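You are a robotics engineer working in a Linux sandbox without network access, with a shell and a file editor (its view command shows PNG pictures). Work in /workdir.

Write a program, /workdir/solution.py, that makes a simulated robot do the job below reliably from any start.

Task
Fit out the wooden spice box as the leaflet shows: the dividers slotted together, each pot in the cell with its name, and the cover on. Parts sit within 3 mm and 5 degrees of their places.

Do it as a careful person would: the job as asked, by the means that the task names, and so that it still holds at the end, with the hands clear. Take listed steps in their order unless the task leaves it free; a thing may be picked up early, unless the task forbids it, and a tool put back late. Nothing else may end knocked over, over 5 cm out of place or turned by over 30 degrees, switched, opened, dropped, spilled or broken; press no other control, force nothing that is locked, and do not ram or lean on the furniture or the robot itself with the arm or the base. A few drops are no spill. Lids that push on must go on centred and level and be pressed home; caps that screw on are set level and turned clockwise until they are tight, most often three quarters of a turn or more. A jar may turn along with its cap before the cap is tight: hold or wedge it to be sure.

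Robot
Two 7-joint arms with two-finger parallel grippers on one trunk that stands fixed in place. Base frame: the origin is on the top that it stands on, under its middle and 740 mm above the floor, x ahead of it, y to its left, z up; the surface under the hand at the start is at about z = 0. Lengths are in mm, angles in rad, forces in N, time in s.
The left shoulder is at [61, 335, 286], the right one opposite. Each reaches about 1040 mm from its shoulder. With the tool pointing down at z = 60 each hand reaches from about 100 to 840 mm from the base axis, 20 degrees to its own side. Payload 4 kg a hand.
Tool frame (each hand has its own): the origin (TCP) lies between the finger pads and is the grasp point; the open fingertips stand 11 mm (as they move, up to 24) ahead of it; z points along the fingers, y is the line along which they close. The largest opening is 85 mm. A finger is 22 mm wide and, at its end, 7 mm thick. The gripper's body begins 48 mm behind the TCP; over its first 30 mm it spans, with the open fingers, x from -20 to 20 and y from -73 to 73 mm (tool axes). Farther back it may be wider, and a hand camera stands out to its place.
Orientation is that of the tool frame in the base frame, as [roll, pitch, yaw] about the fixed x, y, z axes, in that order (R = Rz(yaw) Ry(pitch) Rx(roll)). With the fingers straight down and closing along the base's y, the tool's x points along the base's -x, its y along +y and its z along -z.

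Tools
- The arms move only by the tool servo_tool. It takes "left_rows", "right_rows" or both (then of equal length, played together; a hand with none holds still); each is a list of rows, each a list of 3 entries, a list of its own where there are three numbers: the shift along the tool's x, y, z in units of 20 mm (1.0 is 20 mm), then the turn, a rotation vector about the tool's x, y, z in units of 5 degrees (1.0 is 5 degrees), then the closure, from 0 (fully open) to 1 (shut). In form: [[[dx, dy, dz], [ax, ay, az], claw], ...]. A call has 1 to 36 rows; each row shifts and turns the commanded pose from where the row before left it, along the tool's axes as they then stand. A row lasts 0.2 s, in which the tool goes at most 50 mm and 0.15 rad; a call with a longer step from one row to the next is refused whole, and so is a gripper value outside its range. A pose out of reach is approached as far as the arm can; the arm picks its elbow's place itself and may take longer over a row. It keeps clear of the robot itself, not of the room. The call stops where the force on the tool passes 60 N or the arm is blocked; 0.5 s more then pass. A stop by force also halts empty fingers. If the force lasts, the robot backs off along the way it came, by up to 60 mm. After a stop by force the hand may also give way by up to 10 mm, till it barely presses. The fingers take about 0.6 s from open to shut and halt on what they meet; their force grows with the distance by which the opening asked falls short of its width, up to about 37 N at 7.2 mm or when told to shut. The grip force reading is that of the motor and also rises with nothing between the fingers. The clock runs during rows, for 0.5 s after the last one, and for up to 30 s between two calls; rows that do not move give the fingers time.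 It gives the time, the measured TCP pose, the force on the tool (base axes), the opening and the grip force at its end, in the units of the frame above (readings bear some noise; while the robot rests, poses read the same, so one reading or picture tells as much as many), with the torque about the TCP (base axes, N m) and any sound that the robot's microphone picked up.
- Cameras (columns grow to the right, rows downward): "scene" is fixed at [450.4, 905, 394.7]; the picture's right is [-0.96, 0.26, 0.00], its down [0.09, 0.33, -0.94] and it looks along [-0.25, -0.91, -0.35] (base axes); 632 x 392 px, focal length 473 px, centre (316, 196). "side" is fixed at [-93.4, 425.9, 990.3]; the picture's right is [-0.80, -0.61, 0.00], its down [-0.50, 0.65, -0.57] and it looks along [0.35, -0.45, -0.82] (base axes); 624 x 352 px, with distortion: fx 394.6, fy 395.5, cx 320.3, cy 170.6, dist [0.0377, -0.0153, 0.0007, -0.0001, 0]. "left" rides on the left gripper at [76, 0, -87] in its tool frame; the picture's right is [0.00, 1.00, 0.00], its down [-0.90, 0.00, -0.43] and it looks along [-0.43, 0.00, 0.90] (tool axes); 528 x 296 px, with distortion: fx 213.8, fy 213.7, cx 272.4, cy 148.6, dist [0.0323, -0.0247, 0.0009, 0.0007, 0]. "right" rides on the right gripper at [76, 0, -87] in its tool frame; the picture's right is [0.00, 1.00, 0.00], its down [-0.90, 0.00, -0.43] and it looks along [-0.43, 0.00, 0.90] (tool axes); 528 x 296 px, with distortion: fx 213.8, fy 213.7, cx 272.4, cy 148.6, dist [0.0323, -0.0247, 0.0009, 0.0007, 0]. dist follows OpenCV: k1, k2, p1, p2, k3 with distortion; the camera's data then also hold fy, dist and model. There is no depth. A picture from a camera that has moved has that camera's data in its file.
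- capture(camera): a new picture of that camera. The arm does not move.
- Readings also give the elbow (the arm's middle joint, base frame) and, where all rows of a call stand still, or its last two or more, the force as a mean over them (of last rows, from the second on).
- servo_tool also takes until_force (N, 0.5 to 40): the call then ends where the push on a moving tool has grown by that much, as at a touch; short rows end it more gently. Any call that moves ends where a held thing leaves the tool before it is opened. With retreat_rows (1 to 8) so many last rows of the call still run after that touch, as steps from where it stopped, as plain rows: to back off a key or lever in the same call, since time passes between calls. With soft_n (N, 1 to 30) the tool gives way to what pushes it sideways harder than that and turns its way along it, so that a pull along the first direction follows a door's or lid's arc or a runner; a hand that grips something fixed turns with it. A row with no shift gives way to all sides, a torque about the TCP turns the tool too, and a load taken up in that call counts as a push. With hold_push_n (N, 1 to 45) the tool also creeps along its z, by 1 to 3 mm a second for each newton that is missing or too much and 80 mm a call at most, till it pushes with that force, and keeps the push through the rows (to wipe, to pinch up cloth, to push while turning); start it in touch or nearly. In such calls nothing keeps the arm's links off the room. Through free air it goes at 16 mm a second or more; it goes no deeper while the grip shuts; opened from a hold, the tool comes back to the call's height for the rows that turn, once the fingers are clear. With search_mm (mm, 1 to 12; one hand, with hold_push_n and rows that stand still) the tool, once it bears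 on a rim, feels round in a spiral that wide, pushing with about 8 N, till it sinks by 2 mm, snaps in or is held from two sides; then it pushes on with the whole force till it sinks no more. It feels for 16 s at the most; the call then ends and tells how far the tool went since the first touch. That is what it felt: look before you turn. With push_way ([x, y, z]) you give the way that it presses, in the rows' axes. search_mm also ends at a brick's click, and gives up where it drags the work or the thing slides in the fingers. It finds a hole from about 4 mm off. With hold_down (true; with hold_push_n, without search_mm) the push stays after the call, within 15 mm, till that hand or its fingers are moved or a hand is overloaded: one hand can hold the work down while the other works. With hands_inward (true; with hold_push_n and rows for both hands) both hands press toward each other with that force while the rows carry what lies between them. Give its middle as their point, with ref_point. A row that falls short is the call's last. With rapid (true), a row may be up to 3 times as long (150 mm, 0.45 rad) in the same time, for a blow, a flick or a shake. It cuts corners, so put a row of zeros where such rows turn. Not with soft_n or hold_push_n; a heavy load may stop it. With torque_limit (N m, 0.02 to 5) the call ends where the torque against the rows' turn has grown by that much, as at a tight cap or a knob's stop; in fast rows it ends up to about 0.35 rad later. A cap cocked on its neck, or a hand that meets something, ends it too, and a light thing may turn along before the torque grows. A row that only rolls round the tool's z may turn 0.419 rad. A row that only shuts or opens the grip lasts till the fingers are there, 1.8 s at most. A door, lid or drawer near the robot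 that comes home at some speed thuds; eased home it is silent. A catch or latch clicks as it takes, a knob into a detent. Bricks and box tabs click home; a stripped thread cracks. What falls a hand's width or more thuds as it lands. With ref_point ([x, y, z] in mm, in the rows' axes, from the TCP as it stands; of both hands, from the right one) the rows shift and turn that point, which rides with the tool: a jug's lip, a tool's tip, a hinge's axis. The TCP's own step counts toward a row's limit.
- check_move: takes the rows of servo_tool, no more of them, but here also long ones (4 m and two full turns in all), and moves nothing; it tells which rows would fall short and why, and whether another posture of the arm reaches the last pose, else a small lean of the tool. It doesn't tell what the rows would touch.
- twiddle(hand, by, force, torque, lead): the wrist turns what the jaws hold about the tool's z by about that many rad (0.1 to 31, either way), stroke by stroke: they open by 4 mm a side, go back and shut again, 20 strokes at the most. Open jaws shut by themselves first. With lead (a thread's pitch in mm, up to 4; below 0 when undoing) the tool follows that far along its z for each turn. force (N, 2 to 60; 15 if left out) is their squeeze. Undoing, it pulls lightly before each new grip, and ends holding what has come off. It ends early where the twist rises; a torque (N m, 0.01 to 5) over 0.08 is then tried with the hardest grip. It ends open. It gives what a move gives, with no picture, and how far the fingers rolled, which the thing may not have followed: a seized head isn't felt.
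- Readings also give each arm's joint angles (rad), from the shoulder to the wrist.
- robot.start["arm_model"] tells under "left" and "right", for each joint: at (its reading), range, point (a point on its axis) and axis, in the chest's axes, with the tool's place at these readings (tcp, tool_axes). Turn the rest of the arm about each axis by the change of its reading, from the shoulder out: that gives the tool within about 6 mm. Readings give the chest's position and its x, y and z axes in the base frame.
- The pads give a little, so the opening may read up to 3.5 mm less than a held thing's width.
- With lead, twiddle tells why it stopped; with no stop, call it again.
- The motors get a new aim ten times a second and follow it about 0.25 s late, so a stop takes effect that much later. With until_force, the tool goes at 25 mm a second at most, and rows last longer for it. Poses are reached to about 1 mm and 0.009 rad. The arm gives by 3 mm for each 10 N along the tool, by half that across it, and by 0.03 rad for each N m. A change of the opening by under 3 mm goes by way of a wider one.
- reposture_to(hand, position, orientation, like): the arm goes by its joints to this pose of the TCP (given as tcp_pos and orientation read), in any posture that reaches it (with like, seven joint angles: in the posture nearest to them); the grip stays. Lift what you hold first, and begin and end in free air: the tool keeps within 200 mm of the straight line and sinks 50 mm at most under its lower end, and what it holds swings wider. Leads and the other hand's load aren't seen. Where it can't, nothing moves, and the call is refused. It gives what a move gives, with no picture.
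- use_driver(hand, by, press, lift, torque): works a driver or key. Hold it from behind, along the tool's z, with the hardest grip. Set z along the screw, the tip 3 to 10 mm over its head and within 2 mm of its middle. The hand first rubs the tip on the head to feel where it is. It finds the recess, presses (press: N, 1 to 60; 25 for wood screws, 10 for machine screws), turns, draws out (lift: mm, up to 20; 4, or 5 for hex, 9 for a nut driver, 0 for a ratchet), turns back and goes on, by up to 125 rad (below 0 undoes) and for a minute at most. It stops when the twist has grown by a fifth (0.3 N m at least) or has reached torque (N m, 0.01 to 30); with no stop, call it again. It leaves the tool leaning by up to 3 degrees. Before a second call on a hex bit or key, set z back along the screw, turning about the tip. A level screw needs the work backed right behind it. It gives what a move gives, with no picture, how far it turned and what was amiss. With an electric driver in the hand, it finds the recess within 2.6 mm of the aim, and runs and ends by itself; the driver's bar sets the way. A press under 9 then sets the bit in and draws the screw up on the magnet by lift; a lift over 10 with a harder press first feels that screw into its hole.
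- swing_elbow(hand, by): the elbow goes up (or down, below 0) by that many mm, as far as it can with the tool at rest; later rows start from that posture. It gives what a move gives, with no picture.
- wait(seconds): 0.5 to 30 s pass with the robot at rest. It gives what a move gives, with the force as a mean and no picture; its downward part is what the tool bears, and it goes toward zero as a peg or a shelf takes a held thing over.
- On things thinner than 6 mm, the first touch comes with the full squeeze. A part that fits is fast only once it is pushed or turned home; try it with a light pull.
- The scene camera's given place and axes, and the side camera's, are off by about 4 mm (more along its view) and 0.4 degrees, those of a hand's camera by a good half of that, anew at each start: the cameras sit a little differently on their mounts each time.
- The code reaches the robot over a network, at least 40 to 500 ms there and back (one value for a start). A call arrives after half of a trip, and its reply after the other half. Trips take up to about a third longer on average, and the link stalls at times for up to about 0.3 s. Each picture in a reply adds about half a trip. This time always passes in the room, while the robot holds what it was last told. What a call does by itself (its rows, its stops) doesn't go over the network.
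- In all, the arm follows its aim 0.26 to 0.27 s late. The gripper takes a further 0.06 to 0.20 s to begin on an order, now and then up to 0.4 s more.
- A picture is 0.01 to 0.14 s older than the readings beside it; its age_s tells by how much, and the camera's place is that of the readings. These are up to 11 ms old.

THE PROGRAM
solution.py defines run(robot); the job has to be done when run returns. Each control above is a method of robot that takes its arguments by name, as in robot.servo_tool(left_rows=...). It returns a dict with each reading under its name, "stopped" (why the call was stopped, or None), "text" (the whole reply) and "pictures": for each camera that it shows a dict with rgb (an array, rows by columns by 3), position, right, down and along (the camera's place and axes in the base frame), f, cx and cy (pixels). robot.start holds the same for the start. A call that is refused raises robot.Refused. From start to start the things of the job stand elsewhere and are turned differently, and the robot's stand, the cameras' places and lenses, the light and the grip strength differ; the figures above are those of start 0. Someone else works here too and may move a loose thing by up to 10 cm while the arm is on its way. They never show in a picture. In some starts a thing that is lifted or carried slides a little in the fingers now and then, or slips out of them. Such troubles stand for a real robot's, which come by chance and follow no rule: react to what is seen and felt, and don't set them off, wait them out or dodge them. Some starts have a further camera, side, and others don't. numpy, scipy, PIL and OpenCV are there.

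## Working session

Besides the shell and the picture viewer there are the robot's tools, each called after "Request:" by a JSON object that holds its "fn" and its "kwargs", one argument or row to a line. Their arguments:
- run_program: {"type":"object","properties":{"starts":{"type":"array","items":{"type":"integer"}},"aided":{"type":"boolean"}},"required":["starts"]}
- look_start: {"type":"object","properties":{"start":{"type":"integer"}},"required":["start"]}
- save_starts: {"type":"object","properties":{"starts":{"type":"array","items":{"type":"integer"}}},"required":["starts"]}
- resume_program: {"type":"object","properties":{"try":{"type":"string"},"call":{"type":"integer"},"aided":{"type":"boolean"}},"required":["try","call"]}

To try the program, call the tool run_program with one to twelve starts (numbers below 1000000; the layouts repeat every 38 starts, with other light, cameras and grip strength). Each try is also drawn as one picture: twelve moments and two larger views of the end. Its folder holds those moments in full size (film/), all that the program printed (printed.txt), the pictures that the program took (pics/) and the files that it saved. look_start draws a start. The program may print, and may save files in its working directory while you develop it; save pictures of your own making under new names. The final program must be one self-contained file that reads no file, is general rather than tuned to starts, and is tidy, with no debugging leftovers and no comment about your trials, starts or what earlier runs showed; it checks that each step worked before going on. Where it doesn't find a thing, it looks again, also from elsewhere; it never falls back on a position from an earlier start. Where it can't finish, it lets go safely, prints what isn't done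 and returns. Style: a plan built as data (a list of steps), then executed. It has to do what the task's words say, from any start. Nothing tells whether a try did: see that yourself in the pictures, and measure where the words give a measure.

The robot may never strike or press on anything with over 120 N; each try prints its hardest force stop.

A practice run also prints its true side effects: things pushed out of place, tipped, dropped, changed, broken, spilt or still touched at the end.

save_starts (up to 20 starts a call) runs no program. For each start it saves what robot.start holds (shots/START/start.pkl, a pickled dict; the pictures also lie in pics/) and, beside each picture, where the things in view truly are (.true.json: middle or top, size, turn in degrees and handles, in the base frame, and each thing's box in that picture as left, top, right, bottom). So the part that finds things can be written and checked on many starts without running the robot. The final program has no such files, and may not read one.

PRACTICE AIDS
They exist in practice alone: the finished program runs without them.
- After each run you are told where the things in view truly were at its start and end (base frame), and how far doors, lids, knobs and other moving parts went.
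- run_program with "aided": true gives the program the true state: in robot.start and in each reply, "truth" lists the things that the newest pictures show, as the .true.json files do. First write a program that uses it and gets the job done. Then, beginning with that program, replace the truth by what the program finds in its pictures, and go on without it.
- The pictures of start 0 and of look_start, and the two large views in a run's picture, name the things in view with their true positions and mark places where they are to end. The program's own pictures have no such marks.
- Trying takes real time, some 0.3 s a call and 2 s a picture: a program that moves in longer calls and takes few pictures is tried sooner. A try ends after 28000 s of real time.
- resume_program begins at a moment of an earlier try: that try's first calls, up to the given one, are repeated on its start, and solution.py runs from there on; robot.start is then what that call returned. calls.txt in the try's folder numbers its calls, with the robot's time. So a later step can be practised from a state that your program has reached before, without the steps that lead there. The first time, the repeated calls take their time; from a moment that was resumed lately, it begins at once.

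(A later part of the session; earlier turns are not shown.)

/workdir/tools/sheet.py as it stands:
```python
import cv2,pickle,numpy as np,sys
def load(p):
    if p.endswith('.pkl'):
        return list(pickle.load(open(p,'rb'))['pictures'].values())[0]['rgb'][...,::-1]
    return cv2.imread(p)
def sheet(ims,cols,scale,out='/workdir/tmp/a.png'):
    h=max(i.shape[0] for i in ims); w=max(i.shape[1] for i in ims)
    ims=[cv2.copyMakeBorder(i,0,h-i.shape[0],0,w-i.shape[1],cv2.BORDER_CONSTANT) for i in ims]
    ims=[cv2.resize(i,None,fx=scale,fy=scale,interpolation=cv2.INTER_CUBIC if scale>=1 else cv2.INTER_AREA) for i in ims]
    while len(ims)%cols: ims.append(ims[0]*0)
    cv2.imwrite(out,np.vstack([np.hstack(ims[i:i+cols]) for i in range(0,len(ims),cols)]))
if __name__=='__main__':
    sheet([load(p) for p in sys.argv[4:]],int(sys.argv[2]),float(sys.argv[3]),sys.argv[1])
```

View /workdir/tmp/a.png

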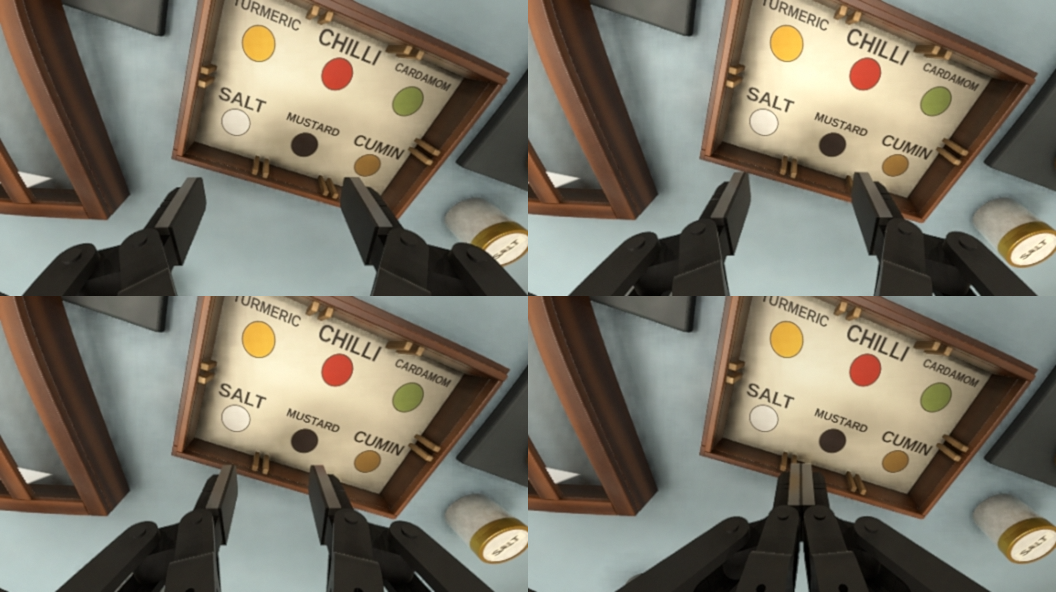

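```bash
cd /workdir; python3 - <<'E'
import sys; sys.path.insert(0,'tools')
from sheet import *
R='runs/006_start2/'
ims=[load(R+f'x_{n}.pkl')[0:200,110:430] for n in ['box13','box15','box17','cov02','cov05','pot02']]
sheet(ims,2,3)
E
```

```text
(no output)
```

View /workdir/tmp/a.png

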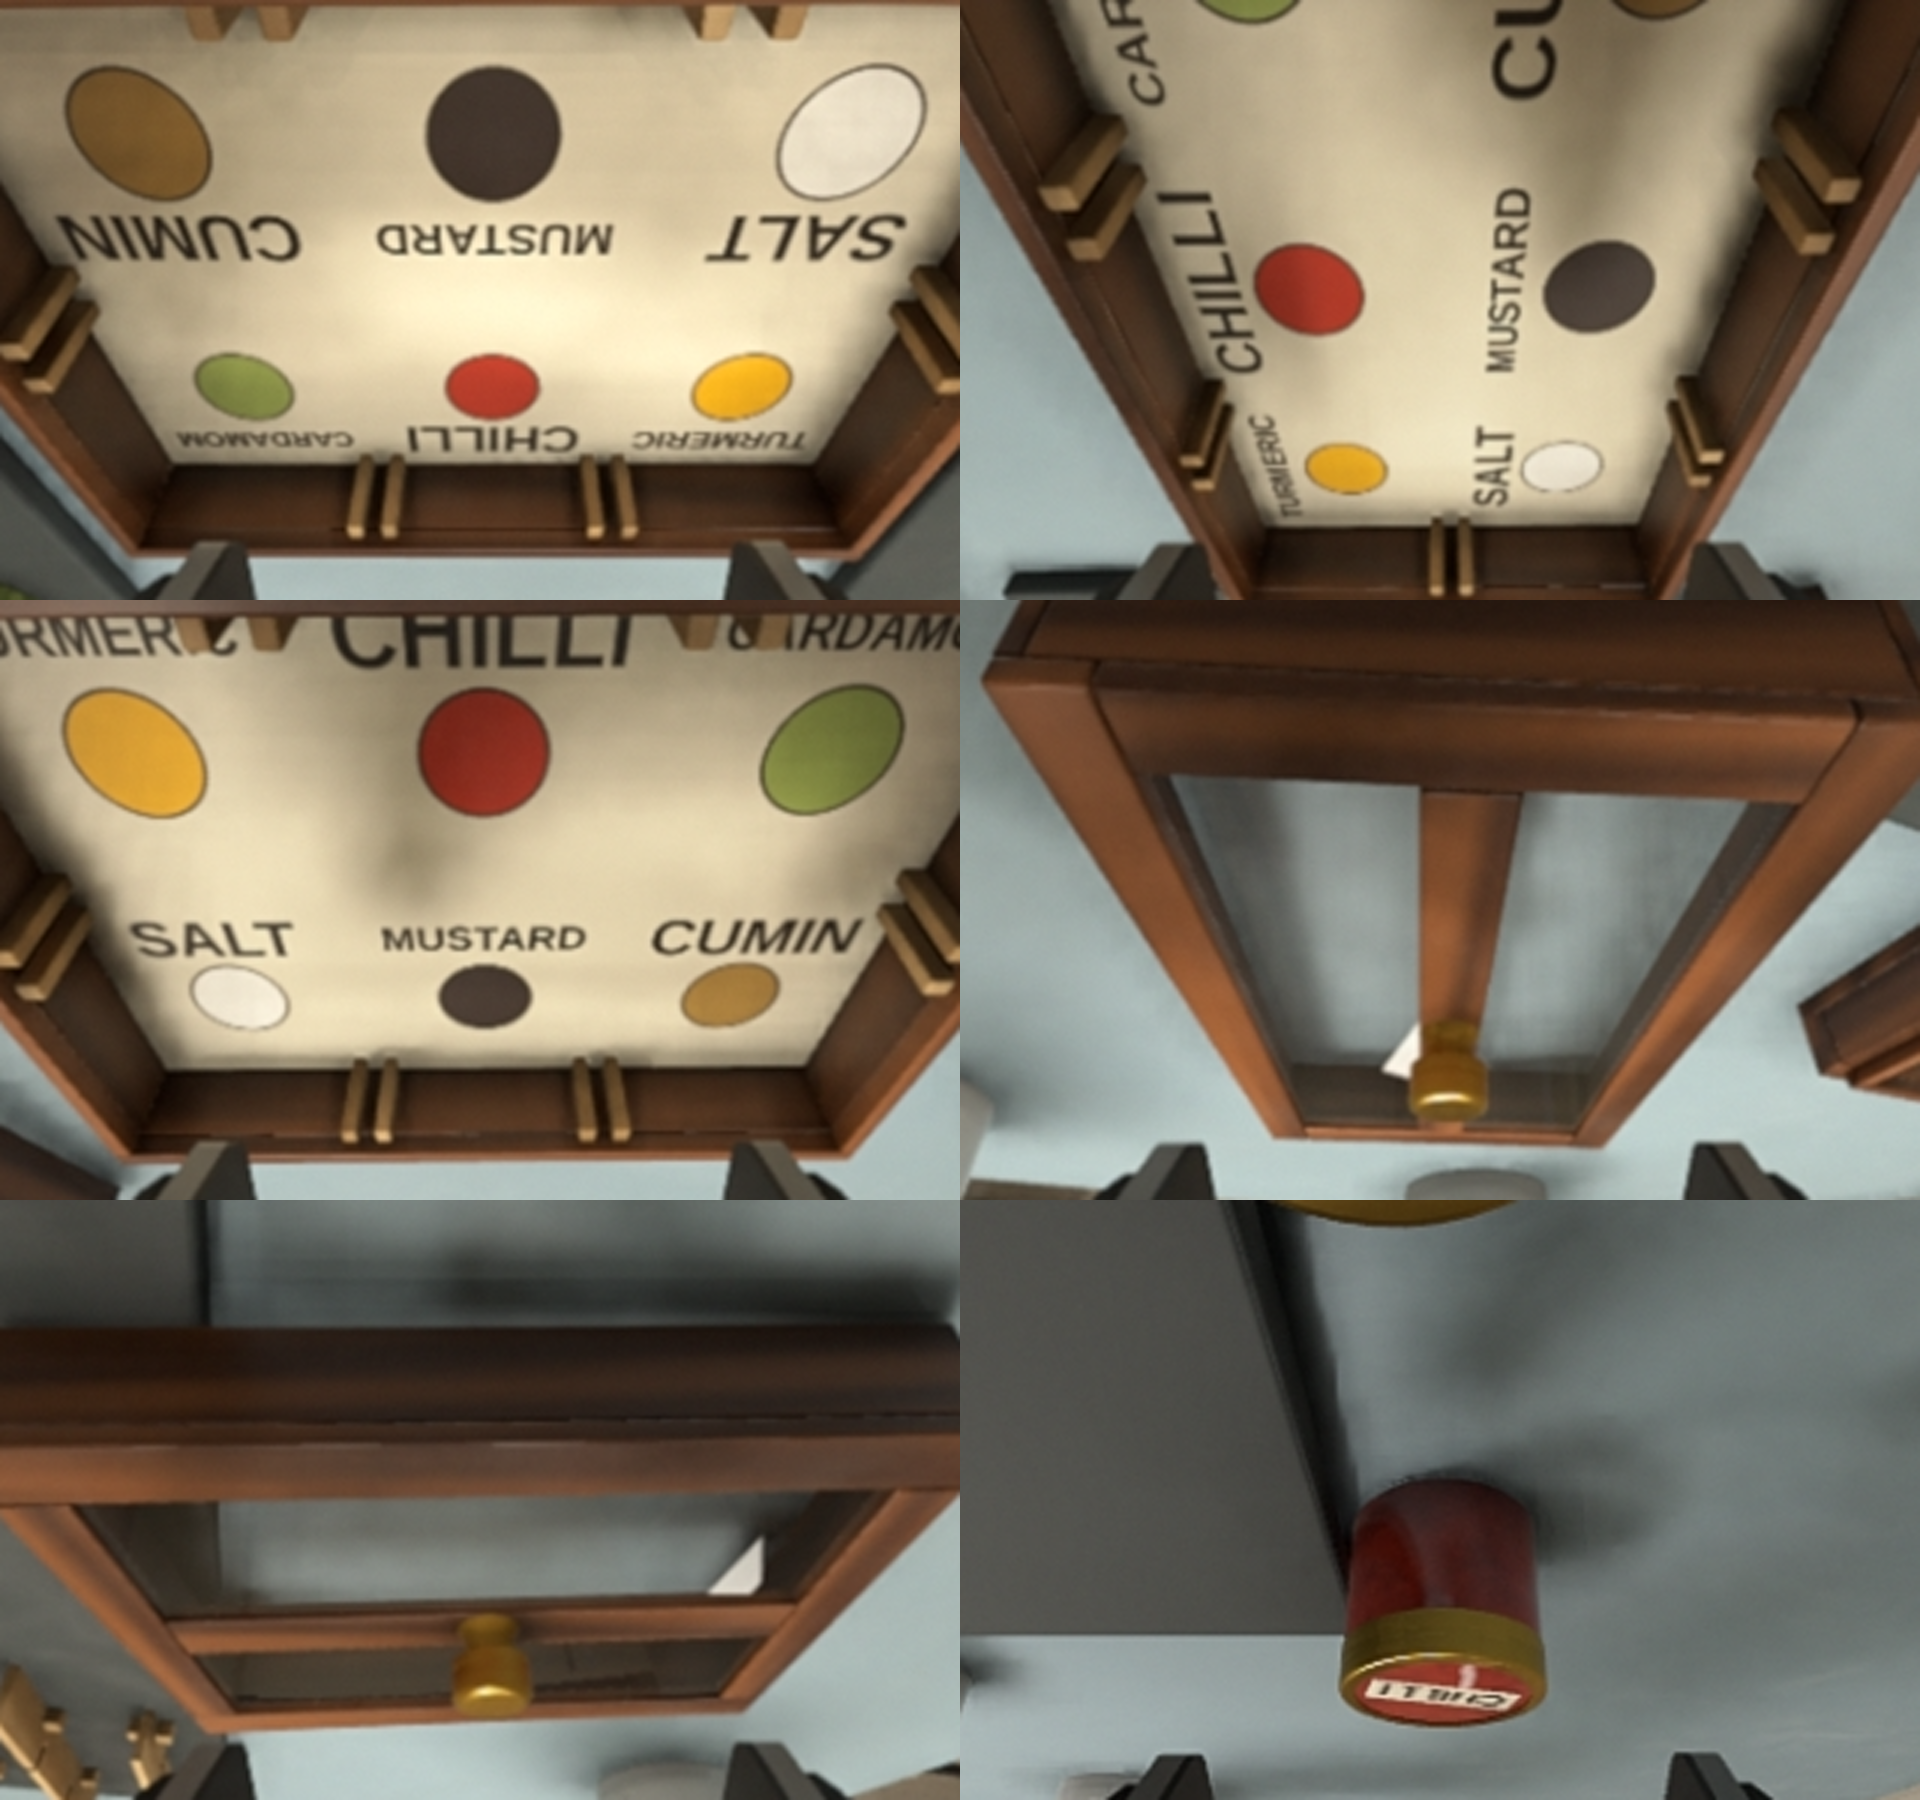

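```bash
cd /workdir; cat > tools/v0.py <<'E'
import numpy as np, cv2, pickle, glob
from scipy.spatial.transform import Rotation as Rot
from scipy.optimize import least_squares
from scipy.ndimage import map_coordinates
np.set_printoptions(precision=3,suppress=True,linewidth=200)
class V:
    def __init__(s,f):
        d=pickle.load(open(f,'rb')); s.d=d; p=list(d['pictures'].values())[0]; s.rgb=p['rgb']; s.p=p
        R=np.array([p['right'],p['down'],p['along']]).T; u,_,vt=np.linalg.svd(R); s.R=u@vt; s.t=np.array(p['position'])
        s.img=s.rgb.astype(float)
    def pose(s,c): return s.R@Rot.from_rotvec(c[3:]).as_matrix(), s.t+s.R@c[:3]
    def proj(s,P,c=np.zeros(6)):
        R,t=s.pose(c); q=(P-t)@R; x=q[...,0]/q[...,2]; y=q[...,1]/q[...,2]
        k1,k2,p1,p2,k3=s.p['dist']; r=x*x+y*y; g=1+r*(k1+r*k2)
        return np.stack([s.p['f']*(x*g+2*p1*x*y+p2*(r+2*x*x))+s.p['cx'],s.p['fy']*(y*g+p1*(r+2*y*y)+2*p2*x*y)+s.p['cy']],-1)
    def samp(s,uv): return np.stack([map_coordinates(s.img[...,k],[uv[...,1],uv[...,0]],order=1,mode='nearest') for k in range(3)],-1)
    def rect(s,F,xs,ys,z,c):
        X,Y=np.meshgrid(xs,ys); P=np.stack([X,Y,X*0+z],-1)@F[0].T+F[1]
        uv=s.proj(P,c).astype(np.float32); return cv2.remap(s.rgb,uv[...,0],uv[...,1],cv2.INTER_CUBIC)
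def Rz(a): return Rot.from_euler('z',a).as_matrix()
E
cat > tools/m1.py <<'E'
import sys; sys.path.insert(0,'tools')
from v0 import *; from sheet import sheet
Vs=[V(f) for f in sorted(glob.glob('runs/006_start2/x_box*.pkl'))]
F=(Rz(-np.pi/2),np.array([335,-130,0.]))
D=np.array([[x,y,6.] for y in (24,-39) for x in (-63,0,63)])
def centre(v,d,c):
    g=np.arange(-20,20.01,.25); F2=(F[0],F[0]@[d[0],d[1],0]+F[1])
    im=v.rect(F2,g,g,d[2],c).astype(np.float32)
    uv=v.proj((d+np.array([[a,b,0] for a in(-13,13) for b in (-13,13)]))@F[0].T+F[1],c)
    if uv[:,1].min()<1 or uv[:,1].max()>178: return None
    cen=np.zeros(2); th=np.linspace(0,2*np.pi,64,endpoint=False); u=np.c_[np.cos(th),np.sin(th)]
    L=cv2.GaussianBlur(im[...,2]+im[...,1],(0,0),1.5)
    for w in (5,3,1.5,1.5):
        rs=np.arange(11.5-w,11.5+w+.01,.1); pts=cen+u[:,None]*rs[None,:,None]
        pr=map_coordinates(L,[(pts[...,1]+20)*4,(pts[...,0]+20)*4],order=1,mode='nearest')
        gr=np.gradient(pr,axis=1); r=rs[gr.argmax(1)]
        s=least_squares(lambda x:u@x[:2]+x[2]-r,[0,0,11.5],loss='soft_l1',f_scale=.2); cen=cen+s.x[:2]
    if np.median(abs(s.fun))>.15 or np.mean(abs(s.fun)<.4)<.8: return None
    return v.proj(F[0]@(d+[*cen,0])+F[1],c),s.x[2]
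c=np.zeros(6)
for it in range(3):
    obs=[(i,k,centre(v,D[k],c)) for i,v in enumerate(Vs) for k in range(6)]; obs=[o for o in obs if o[2]]
    def res(x): 
        DD=x[6:].reshape(6,3); return np.concatenate([Vs[i].proj(F[0]@DD[k]+F[1],x[:6])-o[0] for i,k,o in obs])
    s=least_squares(res,np.r_[c,D.ravel()],loss='soft_l1',f_scale=.3); c=s.x[:6]; D=s.x[6:].reshape(6,3)
    print(len(obs),'rms',s.fun.std(),np.median(abs(s.fun)),c[:3],np.degrees(c[3:]))
print(D,[np.mean([o[1] for i,k,o in obs if k==j]).round(2) for j in range(6)])
r=s.fun.reshape(-1,2)
for i in range(len(Vs)):
    m=[o[0]==i for o in obs]
    if any(m): print(i,sum(m),r[m].mean(0),r[m].std(0))
np.save('tmp/c_left2.npy',c)
E
python3 tools/m1.py
```

```text
60 rms 0.14459057324449118 0.08430709884738974 [0.106 0.934 4.363] [-0.336 -0.025  0.078]
74 rms 0.15278770891246016 0.09765012839801557 [-0.146  0.86   4.527] [-0.36   0.052  0.144]
74 rms 0.14831625680922092 0.097375171018669 [-0.174  0.886  4.53 ] [-0.351  0.059  0.157]
[[-64.216  30.819   8.26 ]
 [ -0.181  30.773   8.154]
 [ 63.887  30.709   8.205]
 [-64.228 -33.295   8.39 ]
 [ -0.221 -33.316   8.077]
 [ 63.821 -33.365   8.153]] [np.float64(12.51), np.float64(12.2), np.float64(12.43), np.float64(12.76), np.float64(12.09), np.float64(12.35)]
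0 3 [-0.009  0.001] [0.028 0.027]
1 3 [0.197 0.075] [0.02  0.008]
2 3 [0.09  0.013] [0.04  0.015]
3 3 [-0.241 -0.139] [0.04  0.025]
4 4 [-0.185  0.088] [0.037 0.016]
5 4 [-0.003 -0.142] [0.044 0.05 ]
6 3 [ 0.167 -0.07 ] [0.027 0.047]
7 5 [ 0.05  -0.288] [0.052 0.04 ]
8 3 [-0.275  0.09 ] [0.018 0.027]
9 3 [-0.049  0.052] [0.048 0.041]
10 4 [0.086 0.051] [0.099 0.028]
11 4 [0.149 0.068] [0.083 0.04 ]
12 3 [0.042 0.136] [0.127 0.056]
13 6 [ 0.165 -0.113] [0.068 0.041]
14 4 [-0.23  -0.142] [0.102 0.039]
15 4 [0.069 0.068] [0.031 0.054]
16 3 [-0.019 -0.002] [0.021 0.016]
17 5 [-0.107  0.178] [0.101 0.096]
18 3 [-0.026 -0.093] [0.021 0.049]
19 4 [-0.032  0.3  ] [0.048 0.015]
```

```bash
cd /workdir; cat > tools/m2.py <<'E'
import sys; sys.path.insert(0,'tools')
from v0 import *; from sheet import sheet
c=np.load('tmp/c_left2.npy')
Vs=[V(f) for f in sorted(glob.glob('runs/006_start2/x_box*.pkl'))]
F=(Rz(-np.pi/2),np.array([335,-130+.2,0.]))
def cut(Vs,F,origin,u,w,us,ws,along,L=10):
    """edge 'voting' in a cross-section: mean image gradient across lines parallel to `along`"""
    U,W=np.meshgrid(us,ws); acc=np.zeros(U.shape); n=np.zeros(U.shape)
    for v in Vs:
        g=cv2.GaussianBlur(np.log(v.img+10),(0,0),.5)
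        for a in np.linspace(-L,L,7):
            P=(np.array(origin)+U[...,None]*u+W[...,None]*w+a*np.array(along))@F[0].T+F[1]
            uv=v.proj(P,c); t=v.proj(P+F[0]@np.array(along)*.1,c)-uv; t/=np.linalg.norm(t,axis=-1,keepdims=True); nn=t[...,::-1]*[1,-1]
            ok=(uv[...,0]>1)&(uv[...,0]<526)&(uv[...,1]>1)&(uv[...,1]<178)
            f=lambda q: cv2.remap(g.astype(np.float32),q[...,0].astype(np.float32),q[...,1].astype(np.float32),cv2.INTER_CUBIC)
            d=np.linalg.norm(f(uv+.4*nn)-f(uv-.4*nn),axis=-1); acc+=np.sqrt(d)*ok; n+=ok
    im=acc/np.maximum(n,1); im=(im-im.min())/(im.max()-im.min()); im=cv2.applyColorMap((im**1.3*255).astype(np.uint8),cv2.COLORMAP_INFERNO)
    im=np.ascontiguousarray(im[::-1])
    for x in range(int(np.ceil(us[0]/2))*2,int(us[-1])+1,2):
        px=int(round((x-us[0])/(us[1]-us[0]))); cv2.line(im,(px,0),(px,8),(255,255,255)); 
        if x%4==0: cv2.putText(im,str(x),(px-10,22),0,.4,(255,255,255))
    for y in range(int(np.ceil(ws[0]/2))*2,int(ws[-1])+1,2):
        py=len(ws)-1-int(round((y-ws[0])/(ws[1]-ws[0]))); cv2.line(im,(0,py),(8,py),(255,255,255)); cv2.putText(im,str(y),(10,py+4),0,.35,(255,255,255))
    from scipy.ndimage import maximum_filter
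    a=acc/np.maximum(n,1); pk=np.argwhere((a==maximum_filter(a,15))&(a>np.percentile(a,93)))
    print([(round(us[j],1),round(ws[i],1),round(a[i,j],2)) for i,j in pk].__repr__().replace('np.float64',''))
    return im
if __name__=='__main__':
    e=np.eye(3); A=lambda a,b:np.arange(a,b,.08)
    ims=[cut(Vs,F,[0,32,0],e[0],e[2],A(84,110),A(-2,42),e[1]),cut(Vs,F,[0,0,0],e[1],e[2],A(52,78),A(-2,42),e[0]),
     cut(Vs,F,[0,0,20],e[0],e[1],A(78,104),A(-22,22),e[2],6),cut(Vs,F,[0,0,20],e[1],e[0],A(46,72),A(10,54),e[2],6),cut(Vs,F,[91.5,0,0],e[1],e[2],A(-13,13),A(-2,42),e[0],1)]
    sheet(ims,5,1)
E
python3 tools/m2.py
```

```text
[((94.4), (8.4), (0.74)), ((109.9), (17.9), (0.37)), ((108.3), (21.8), (0.38)), ((105.1), (27.4), (0.46)), ((94.8), (30.3), (0.39)), ((103.6), (31.0), (0.56)), ((99.0), (36.9), (0.48)), ((94.2), (37.6), (0.48)), ((96.3), (39.5), (0.42)), ((109.8), (39.7), (0.39)), ((95.0), (41.0), (0.42)), ((94.1), (41.4), (0.39)), ((98.2), (41.9), (0.37))]
[((65.5), (-2.0), (0.39)), ((64.5), (-0.3), (0.39)), ((65.9), (0.7), (0.4)), ((64.0), (2.6), (0.42)), ((61.4), (9.4), (0.59)), ((60.2), (12.7), (0.5)), ((56.2), (13.0), (0.39)), ((57.0), (13.1), (0.38)), ((55.8), (14.2), (0.4)), ((58.3), (15.8), (0.39)), ((56.6), (18.7), (0.46)), ((57.2), (20.8), (0.39)), ((54.8), (22.2), (0.4)), ((73.9), (23.3), (0.37)), ((52.6), (26.1), (0.42)), ((71.7), (30.2), (0.64)), ((54.1), (30.8), (0.38)), ((64.6), (32.2), (0.37)), ((62.0), (37.9), (0.48))]
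[((95.0), (-8.5), (0.5)), ((93.1), (-7.3), (0.5)), ((89.6), (-7.1), (0.6)), ((97.5), (-5.5), (0.49)), ((96.3), (-4.6), (0.47)), ((89.4), (-2.8), (0.62)), ((94.1), (-2.4), (0.63)), ((99.2), (-0.4), (0.45)), ((96.7), (-0.1), (0.55)), ((93.8), (1.6), (0.59)), ((89.5), (2.0), (0.63)), ((96.2), (4.0), (0.51)), ((97.4), (5.0), (0.52)), ((89.5), (6.2), (0.57)), ((93.5), (6.4), (0.55)), ((95.1), (7.8), (0.5))]
[((47.6), (12.9), (0.45)), ((48.7), (21.3), (0.46)), ((49.0), (23.1), (0.41)), ((61.0), (25.4), (0.56)), ((57.2), (25.5), (0.51)), ((64.8), (26.2), (0.49)), ((57.0), (29.6), (0.54)), ((60.2), (30.5), (0.59)), ((61.2), (30.5), (0.61)), ((65.0), (31.4), (0.47)), ((58.2), (33.6), (0.52)), ((57.0), (34.6), (0.53)), ((61.5), (34.6), (0.5)), ((63.4), (35.4), (0.49)), ((64.9), (35.7), (0.5)), ((57.1), (38.6), (0.54)), ((59.8), (39.7), (0.49)), ((61.1), (39.9), (0.47))]
[((5.7), (8.0), (0.55)), ((-7.0), (8.7), (0.5)), ((-7.6), (18.8), (0.48)), ((1.6), (19.7), (0.54)), ((-2.4), (19.8), (0.54)), ((1.6), (20.6), (0.54)), ((-2.4), (24.7), (0.58)), ((1.6), (26.2), (0.59)), ((-7.3), (26.9), (0.53)), ((1.5), (28.7), (0.55)), ((6.3), (33.4), (0.69)), ((-7.0), (33.4), (0.76)), ((2.0), (33.6), (0.85)), ((-2.7), (33.7), (0.84))]
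```

View /workdir/tmp/a.png

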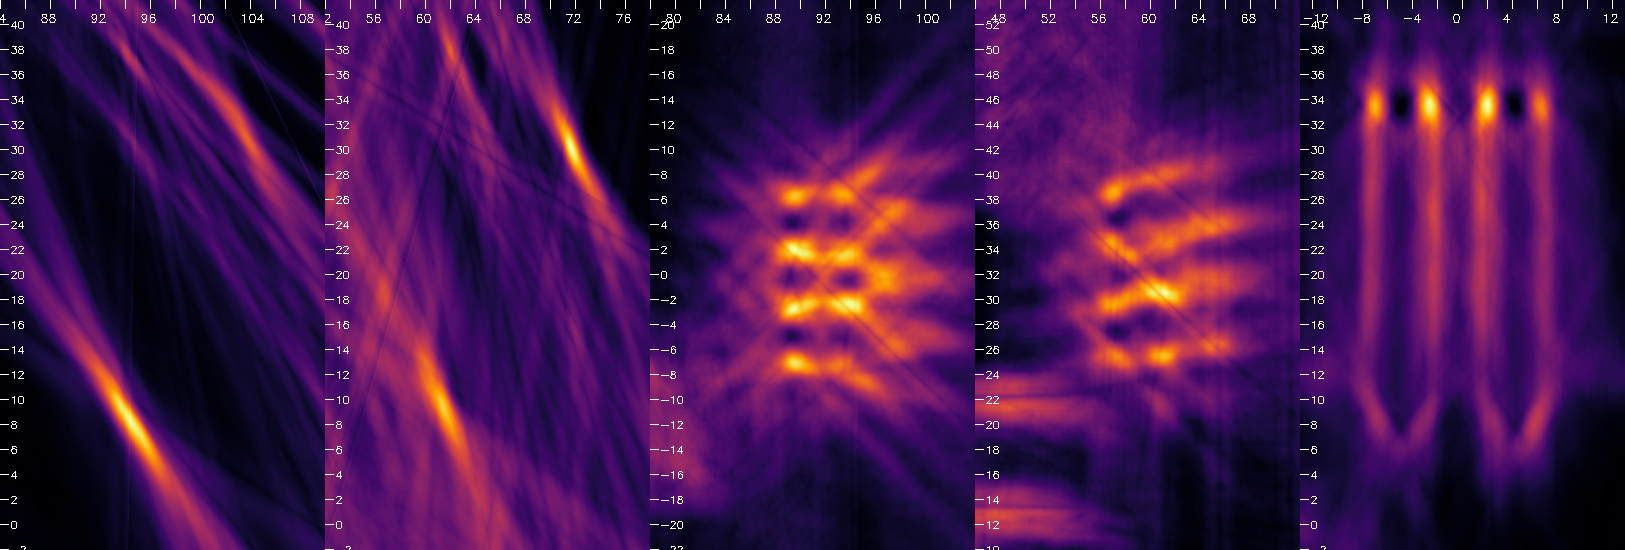

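```bash
cd /workdir; python3 tools/sheet.py tmp/a.png 6 0.58 $(for s in $(seq 1 36); do echo shots/$s/pics/000_right.png; done)
```

```text
(no output)
```

View /workdir/tmp/a.png

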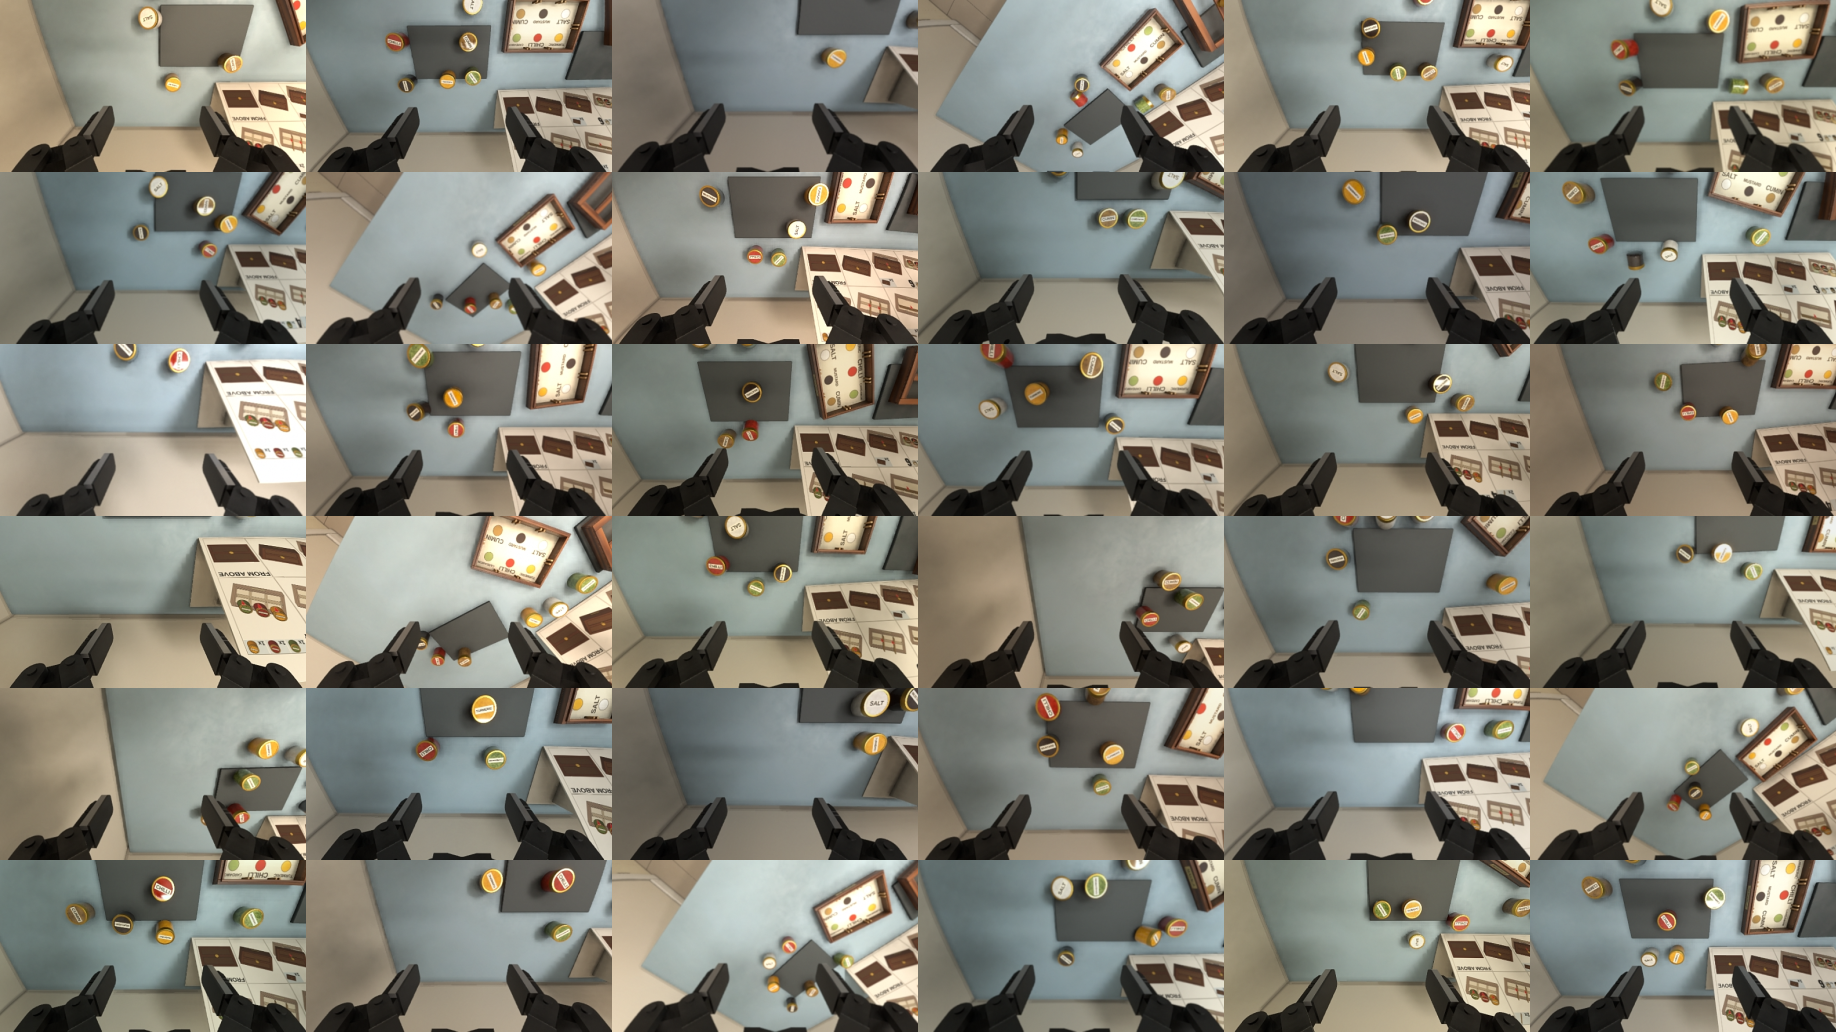

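```bash
cd /workdir; cat > tools/m3.py <<'E'
import sys; sys.path.insert(0,'tools')
from m2 import *
e=np.eye(3); A=lambda a,b:np.arange(a,b,.08)
Vs=[V(f) for f in sorted(glob.glob('runs/006_start2/x_div*.pkl'))]
F=(Rz(np.radians(-88.9)),np.array([421,348,0.]))
ims=[cut(Vs,F,[0,0,0],e[1],e[2],A(-12,12),A(8,44),e[0],20),cut(Vs,F,[0,0,0],e[0],e[2],A(22,48),A(8,44),e[1],1.5),cut(Vs,F,[0,0,0],e[0],e[2],A(-48,-22),A(8,44),e[1],1.5),cut(Vs,F,[0,0,0],e[0],e[2],A(86,100),A(8,44),e[1],1.5),cut(Vs,F,[0,0,0],e[0],e[2],A(-100,-86),A(8,44),e[1],1.5)]
sheet(ims,5,1)
ims=[]
for i in [0,1,7,9]:
    v=Vs[i]
    X,Z=np.meshgrid(np.arange(-100,100,.22),np.arange(42,8,-.22))
    for y in ([-2,-50] if i==1 else [2,50] if i==7 else []):
        P=np.stack([X,X*0+y,Z],-1)@F[0].T+F[1]; uv=v.proj(P,c).astype(np.float32); ims.append(cv2.remap(v.rgb,uv[...,0],uv[...,1],cv2.INTER_CUBIC)[...,::-1])
        row=ims[-1][int((42-(32 if abs(y)<5 else 18))/.22)].astype(float)[:,2]; g=np.gradient(row); 
        from scipy.signal import find_peaks
        print(y,[round(-100+k*.22,1) for k in find_peaks(abs(g),height=3,distance=8)[0]])
sheet(ims,2,1,'tmp/b.png')
a=cv2.imread('tmp/a.png');b=cv2.imread('tmp/b.png'); sheet([a,b],1,.9)
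E
python3 tools/m3.py
```

```text
[((-2.7), (8.0), (0.5)), ((2.4), (8.0), (0.56)), ((-2.7), (10.2), (0.5)), ((2.3), (12.4), (0.55)), ((2.3), (27.1), (0.5)), ((-2.5), (31.9), (0.65)), ((1.9), (32.6), (0.62)), ((-2.6), (37.6), (0.75)), ((2.1), (37.6), (0.83))]
[((36.4), (8.2), (0.36)), ((34.5), (24.2), (0.35)), ((29.4), (24.8), (0.38)), ((35.0), (25.8), (0.35)), ((30.1), (30.0), (0.45)), ((34.8), (37.4), (0.6)), ((29.0), (37.8), (0.58))]
[((-34.6), (25.4), (0.48)), ((-31.0), (31.3), (0.46)), ((-30.6), (33.0), (0.47)), ((-34.4), (36.9), (0.61)), ((-29.0), (38.1), (0.63)), ((-33.0), (43.9), (0.37))]
[((93.8), (12.8), (0.26)), ((93.4), (37.6), (0.59))]
[((-91.4), (8.3), (0.27)), ((-91.5), (9.1), (0.28)), ((-100.0), (15.4), (0.37)), ((-92.4), (17.8), (0.28)), ((-98.6), (18.2), (0.33)), ((-92.5), (18.6), (0.28)), ((-98.1), (18.8), (0.34)), ((-92.6), (19.4), (0.28)), ((-92.6), (20.2), (0.28)), ((-91.5), (20.3), (0.27)), ((-93.0), (24.2), (0.27)), ((-93.1), (25.0), (0.29)), ((-93.2), (25.8), (0.28)), ((-93.3), (26.6), (0.28)), ((-93.4), (27.4), (0.28)), ((-93.4), (28.1), (0.28)), ((-93.5), (28.9), (0.28)), ((-93.6), (29.7), (0.28)), ((-93.7), (30.5), (0.28)), ((-93.8), (31.3), (0.28)), ((-99.8), (34.0), (0.28)), ((-95.0), (34.3), (0.38)), ((-94.1), (34.5), (0.4)), ((-99.5), (34.7), (0.29)), ((-94.2), (35.3), (0.41)), ((-99.2), (35.4), (0.29)), ((-94.2), (36.1), (0.41)), ((-98.8), (36.3), (0.28)), ((-93.4), (36.8), (0.39)), ((-98.5), (37.0), (0.29)), ((-98.2), (37.8), (0.29)), ((-97.8), (38.6), (0.29)), ((-97.4), (39.4), (0.3)), ((-97.1), (40.1), (0.3)), ((-96.7), (41.0), (0.29)), ((-96.4), (41.7), (0.29)), ((-96.1), (42.4), (0.29)), ((-95.7), (43.3), (0.28))]
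-2 [np.float64(-90.5), np.float64(-78.9), np.float64(-35.1), np.float64(-31.1), np.float64(29.1), np.float64(34.0)]
-50 [np.float64(-97.1), np.float64(-42.8), np.float64(-3.6), np.float64(1.2), np.float64(98.2)]
2 [np.float64(-93.6), np.float64(-33.6)]
50 [np.float64(-98.7), np.float64(-1.4), np.float64(41.0), np.float64(50.7)]
```

View /workdir/tmp/a.png

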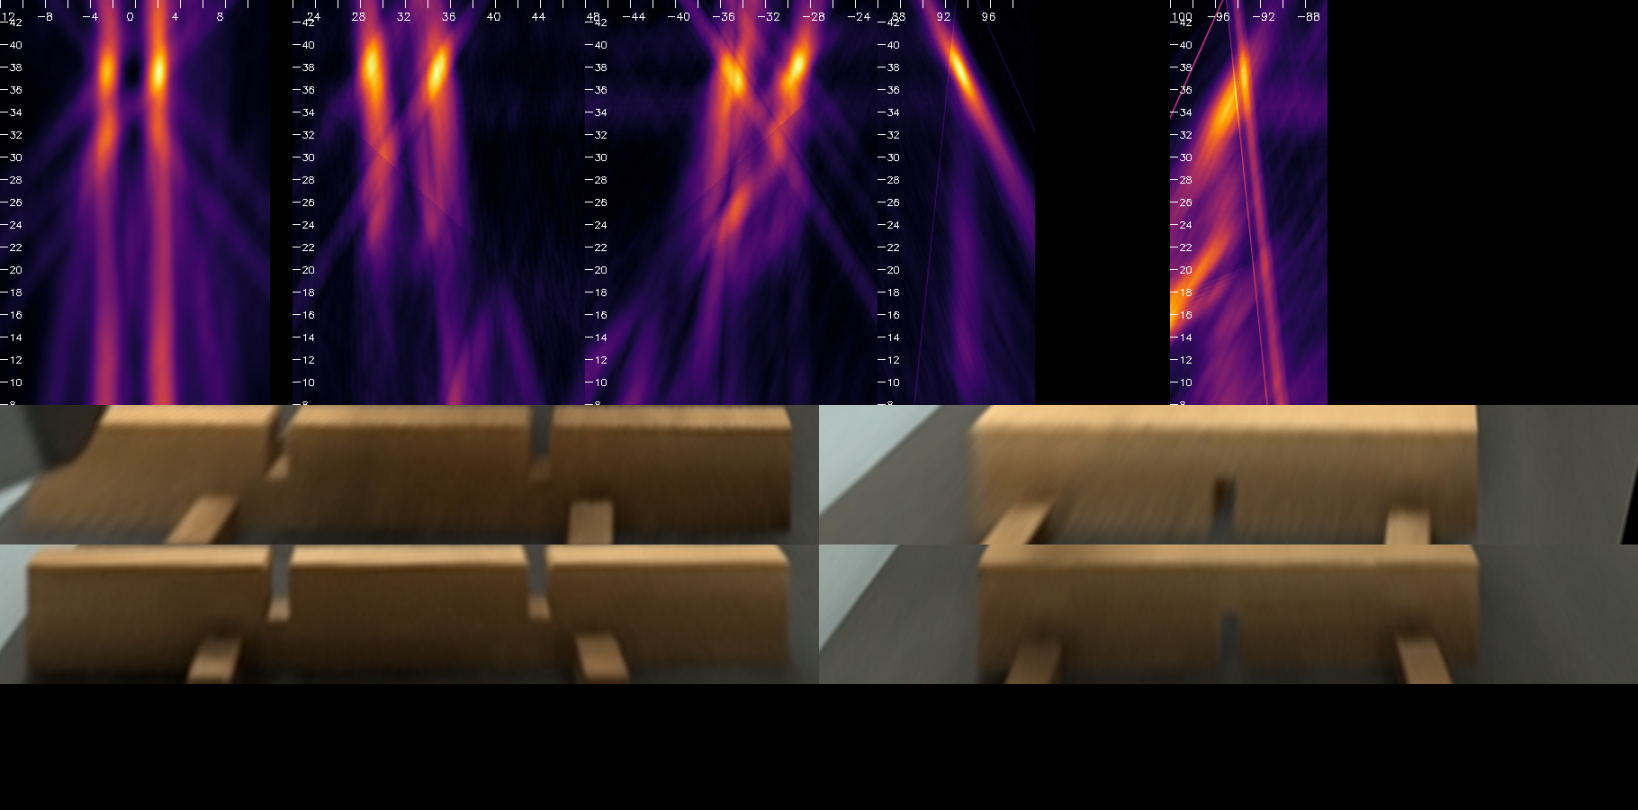

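```bash
cd /workdir; cat > tools/m4.py <<'E'
import sys; sys.path.insert(0,'tools')
from m2 import *
e=np.eye(3); A=lambda a,b,s=.1:np.arange(a,b,s)
Vs=[V(f) for f in sorted(glob.glob('runs/006_start2/x_cov*.pkl'))]
def rect(a,b,z,n=20):
    t=np.linspace(-.9,.9,n);P=[];T=[]
    for s in(-1,1):
        P+=[np.c_[t*a,t*0+s*b,t*0+z],np.c_[t*0+s*a,t*b,t*0+z]];T+=[np.tile(e[0],(n,1)),np.tile(e[1],(n,1))]
    return np.vstack(P),np.vstack(T)
def model(x):
    R=Rot.from_rotvec(x[3:6]).as_matrix()@Rz(np.radians(-162)); P,T=rect(104,72,0); return P@R.T+x[:3],T@R.T,R
x=np.array([263,116,42,0,0,0.])
for reach in (10,6,4,3,2,2):
    obs=[]
    P,T,R=model(x)
    for v in Vs[0:9:3]:
        uv=v.proj(P,c); t=v.proj(P+T*.1,c)-uv; t/=np.linalg.norm(t,axis=-1,keepdims=True); n=t[:,::-1]*[1,-1]
        s=np.arange(-reach,reach+.01,.1); q=uv[:,None]+n[:,None]*s[None,:,None]
        pr=np.log(v.samp(q)+10); w=pr[...,0]-pr[...,2]; g=abs(np.gradient(cv2.GaussianBlur(w,(0,0),3,sigmaY=.01),axis=1)); k=g.argmax(1)
        ok=(uv[:,1]>3)&(uv[:,1]<175); obs.append((v,q[np.arange(len(k)),k],n,ok))
    f=lambda x:np.concatenate([((v.proj(model(x)[0],c)-m)*n).sum(1)[ok] for v,m,n,ok in obs])
    r=least_squares(f,x,loss='soft_l1',f_scale=.3,x_scale=[1,1,1,.01,.01,.01]); x=r.x; print(x,np.median(abs(r.fun)))
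R=model(x)[2]; F=(R,x[:3])
ims=[cut(Vs,F,[0,30,0],e[0],e[2],A(80,110),A(-42,6),e[1]),cut(Vs,F,[0,-30,0],-e[0],e[2],A(80,110),A(-42,6),e[1]),cut(Vs,F,[0,0,0],e[1],e[2],A(48,78),A(-42,6),e[0],40),cut(Vs,F,[0,0,0],-e[1],e[2],A(48,78),A(-42,6),e[0],40),cut(Vs,F,[50,0,0],e[1],e[2],A(-15,15),A(-42,6),e[0],20)]
sheet(ims,5,1)
ims=[]
for v,o,F,cc in [(Vs[2],0,F,c),(Vs[5],0,F,c),(Vs[8],0,F,c),(Vs[3],0,F,c)]:
    d=v.t-F[1]; u=np.cross(d,F[0][:,2]); u/=np.linalg.norm(u); w=np.cross(u,d); w/=np.linalg.norm(w)
    U,W=np.meshgrid(A(-18,18),A(-10,36)[::-1]); P=F[1]+U[...,None]*u+W[...,None]*F[0][:,2]
    if v is Vs[3]: P=F[1]+U[...,None]*F[0][:,0]+(W[...,None]-13)*F[0][:,1]+F[0][:,2]*23
    uv=v.proj(P,cc).astype(np.float32); im=cv2.remap(v.rgb,uv[...,0],uv[...,1],cv2.INTER_CUBIC)[...,::-1].copy()
    for z in range(0,32,4): cv2.line(im,(0,int((36-z)*10)),(40,int((36-z)*10)),(255,255,255)); cv2.putText(im,str(z),(42,int((36-z)*10)),0,.4,(255,255,255))
    for a in(-10,10): cv2.line(im,(int((18+a)*10),0),(int((18+a)*10),460),(255,255,255))
    ims.append(im)
sheet(ims,4,1,'tmp/b.png')
a=cv2.imread('tmp/a.png');b=cv2.imread('tmp/b.png'); sheet([a,b],1,1)
E
python3 tools/m4.py
```

```text
[262.669 116.308  40.911   0.003  -0.071  -0.009] 0.2406970797246748
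[262.739 116.396  40.922  -0.     -0.071  -0.01 ] 0.21662894377452646
[262.711 116.387  40.925   0.     -0.071  -0.01 ] 0.2019625512453521
[262.721 116.392  40.918   0.     -0.071  -0.01 ] 0.20155316220597985
[262.712 116.39   40.918   0.     -0.071  -0.01 ] 0.20072248622545344
[262.716 116.393  40.916   0.     -0.071  -0.01 ] 0.2008354888190432
[((105.6), (-41.9), (0.46)), ((107.8), (-41.4), (0.37)), ((103.8), (-38.7), (0.45)), ((109.6), (-37.4), (0.43)), ((103.5), (-34.7), (0.39)), ((100.8), (-33.8), (0.37)), ((106.1), (-31.8), (0.39)), ((105.5), (-30.7), (0.39)), ((103.3), (-27.4), (0.39)), ((94.7), (-15.1), (0.41)), ((107.5), (-5.0), (0.46)), ((87.9), (-3.8), (0.47)), ((106.7), (-3.6), (0.42)), ((86.4), (-1.4), (0.47)), ((88.1), (1.2), (0.57)), ((84.5), (2.0), (0.39)), ((103.0), (2.1), (0.61)), ((82.5), (5.9), (0.36))]
[((100.2), (-39.9), (0.35)), ((81.4), (-37.8), (0.33)), ((99.6), (-37.3), (0.39)), ((97.8), (-32.6), (0.38)), ((96.3), (-28.5), (0.36)), ((95.7), (-26.2), (0.35)), ((94.9), (-24.3), (0.36)), ((93.7), (-21.3), (0.38)), ((93.5), (-20.2), (0.37)), ((91.3), (-16.5), (0.37)), ((88.1), (-6.6), (0.43)), ((84.0), (-5.2), (0.36)), ((87.4), (-5.0), (0.43)), ((90.2), (-4.7), (0.42)), ((105.7), (-3.5), (0.34)), ((102.9), (-0.4), (0.36)), ((88.4), (0.0), (0.64)), ((86.1), (0.5), (0.36)), ((84.8), (4.3), (0.39))]
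[((69.8), (-41.3), (0.34)), ((68.6), (-37.4), (0.42)), ((66.7), (-32.2), (0.39)), ((65.4), (-29.3), (0.39)), ((64.6), (-27.1), (0.4)), ((60.2), (-17.2), (0.35)), ((62.0), (-15.3), (0.35)), ((77.9), (-14.6), (0.34)), ((59.0), (-12.7), (0.38)), ((60.5), (-11.1), (0.38)), ((76.4), (-10.8), (0.4)), ((58.0), (-8.8), (0.35)), ((57.3), (-6.9), (0.35)), ((73.5), (-2.7), (0.53)), ((71.8), (0.5), (0.54)), ((56.8), (0.6), (0.46))]
[((69.7), (-38.5), (0.43)), ((67.6), (-33.0), (0.49)), ((65.1), (-29.1), (0.46)), ((62.3), (-15.7), (0.39)), ((57.8), (-7.5), (0.43)), ((58.9), (-5.4), (0.46)), ((56.8), (0.6), (0.5)), ((71.8), (0.6), (0.53)), ((54.8), (1.4), (0.46)), ((53.4), (5.9), (0.45))]
[((-11.9), (-36.4), (0.38)), ((-11.8), (-35.2), (0.38)), ((-10.7), (-33.7), (0.38)), ((-11.3), (-30.0), (0.37)), ((-10.0), (-26.6), (0.36)), ((-10.0), (-15.4), (0.42)), ((-10.1), (-12.7), (0.39)), ((-9.9), (-10.1), (0.44)), ((-9.6), (-7.1), (0.41)), ((-9.2), (-3.0), (0.43)), ((9.2), (-2.8), (0.49)), ((-8.9), (-0.8), (0.45)), ((9.5), (1.6), (0.47)), ((-8.4), (1.8), (0.49)), ((13.5), (4.0), (0.34))]
```

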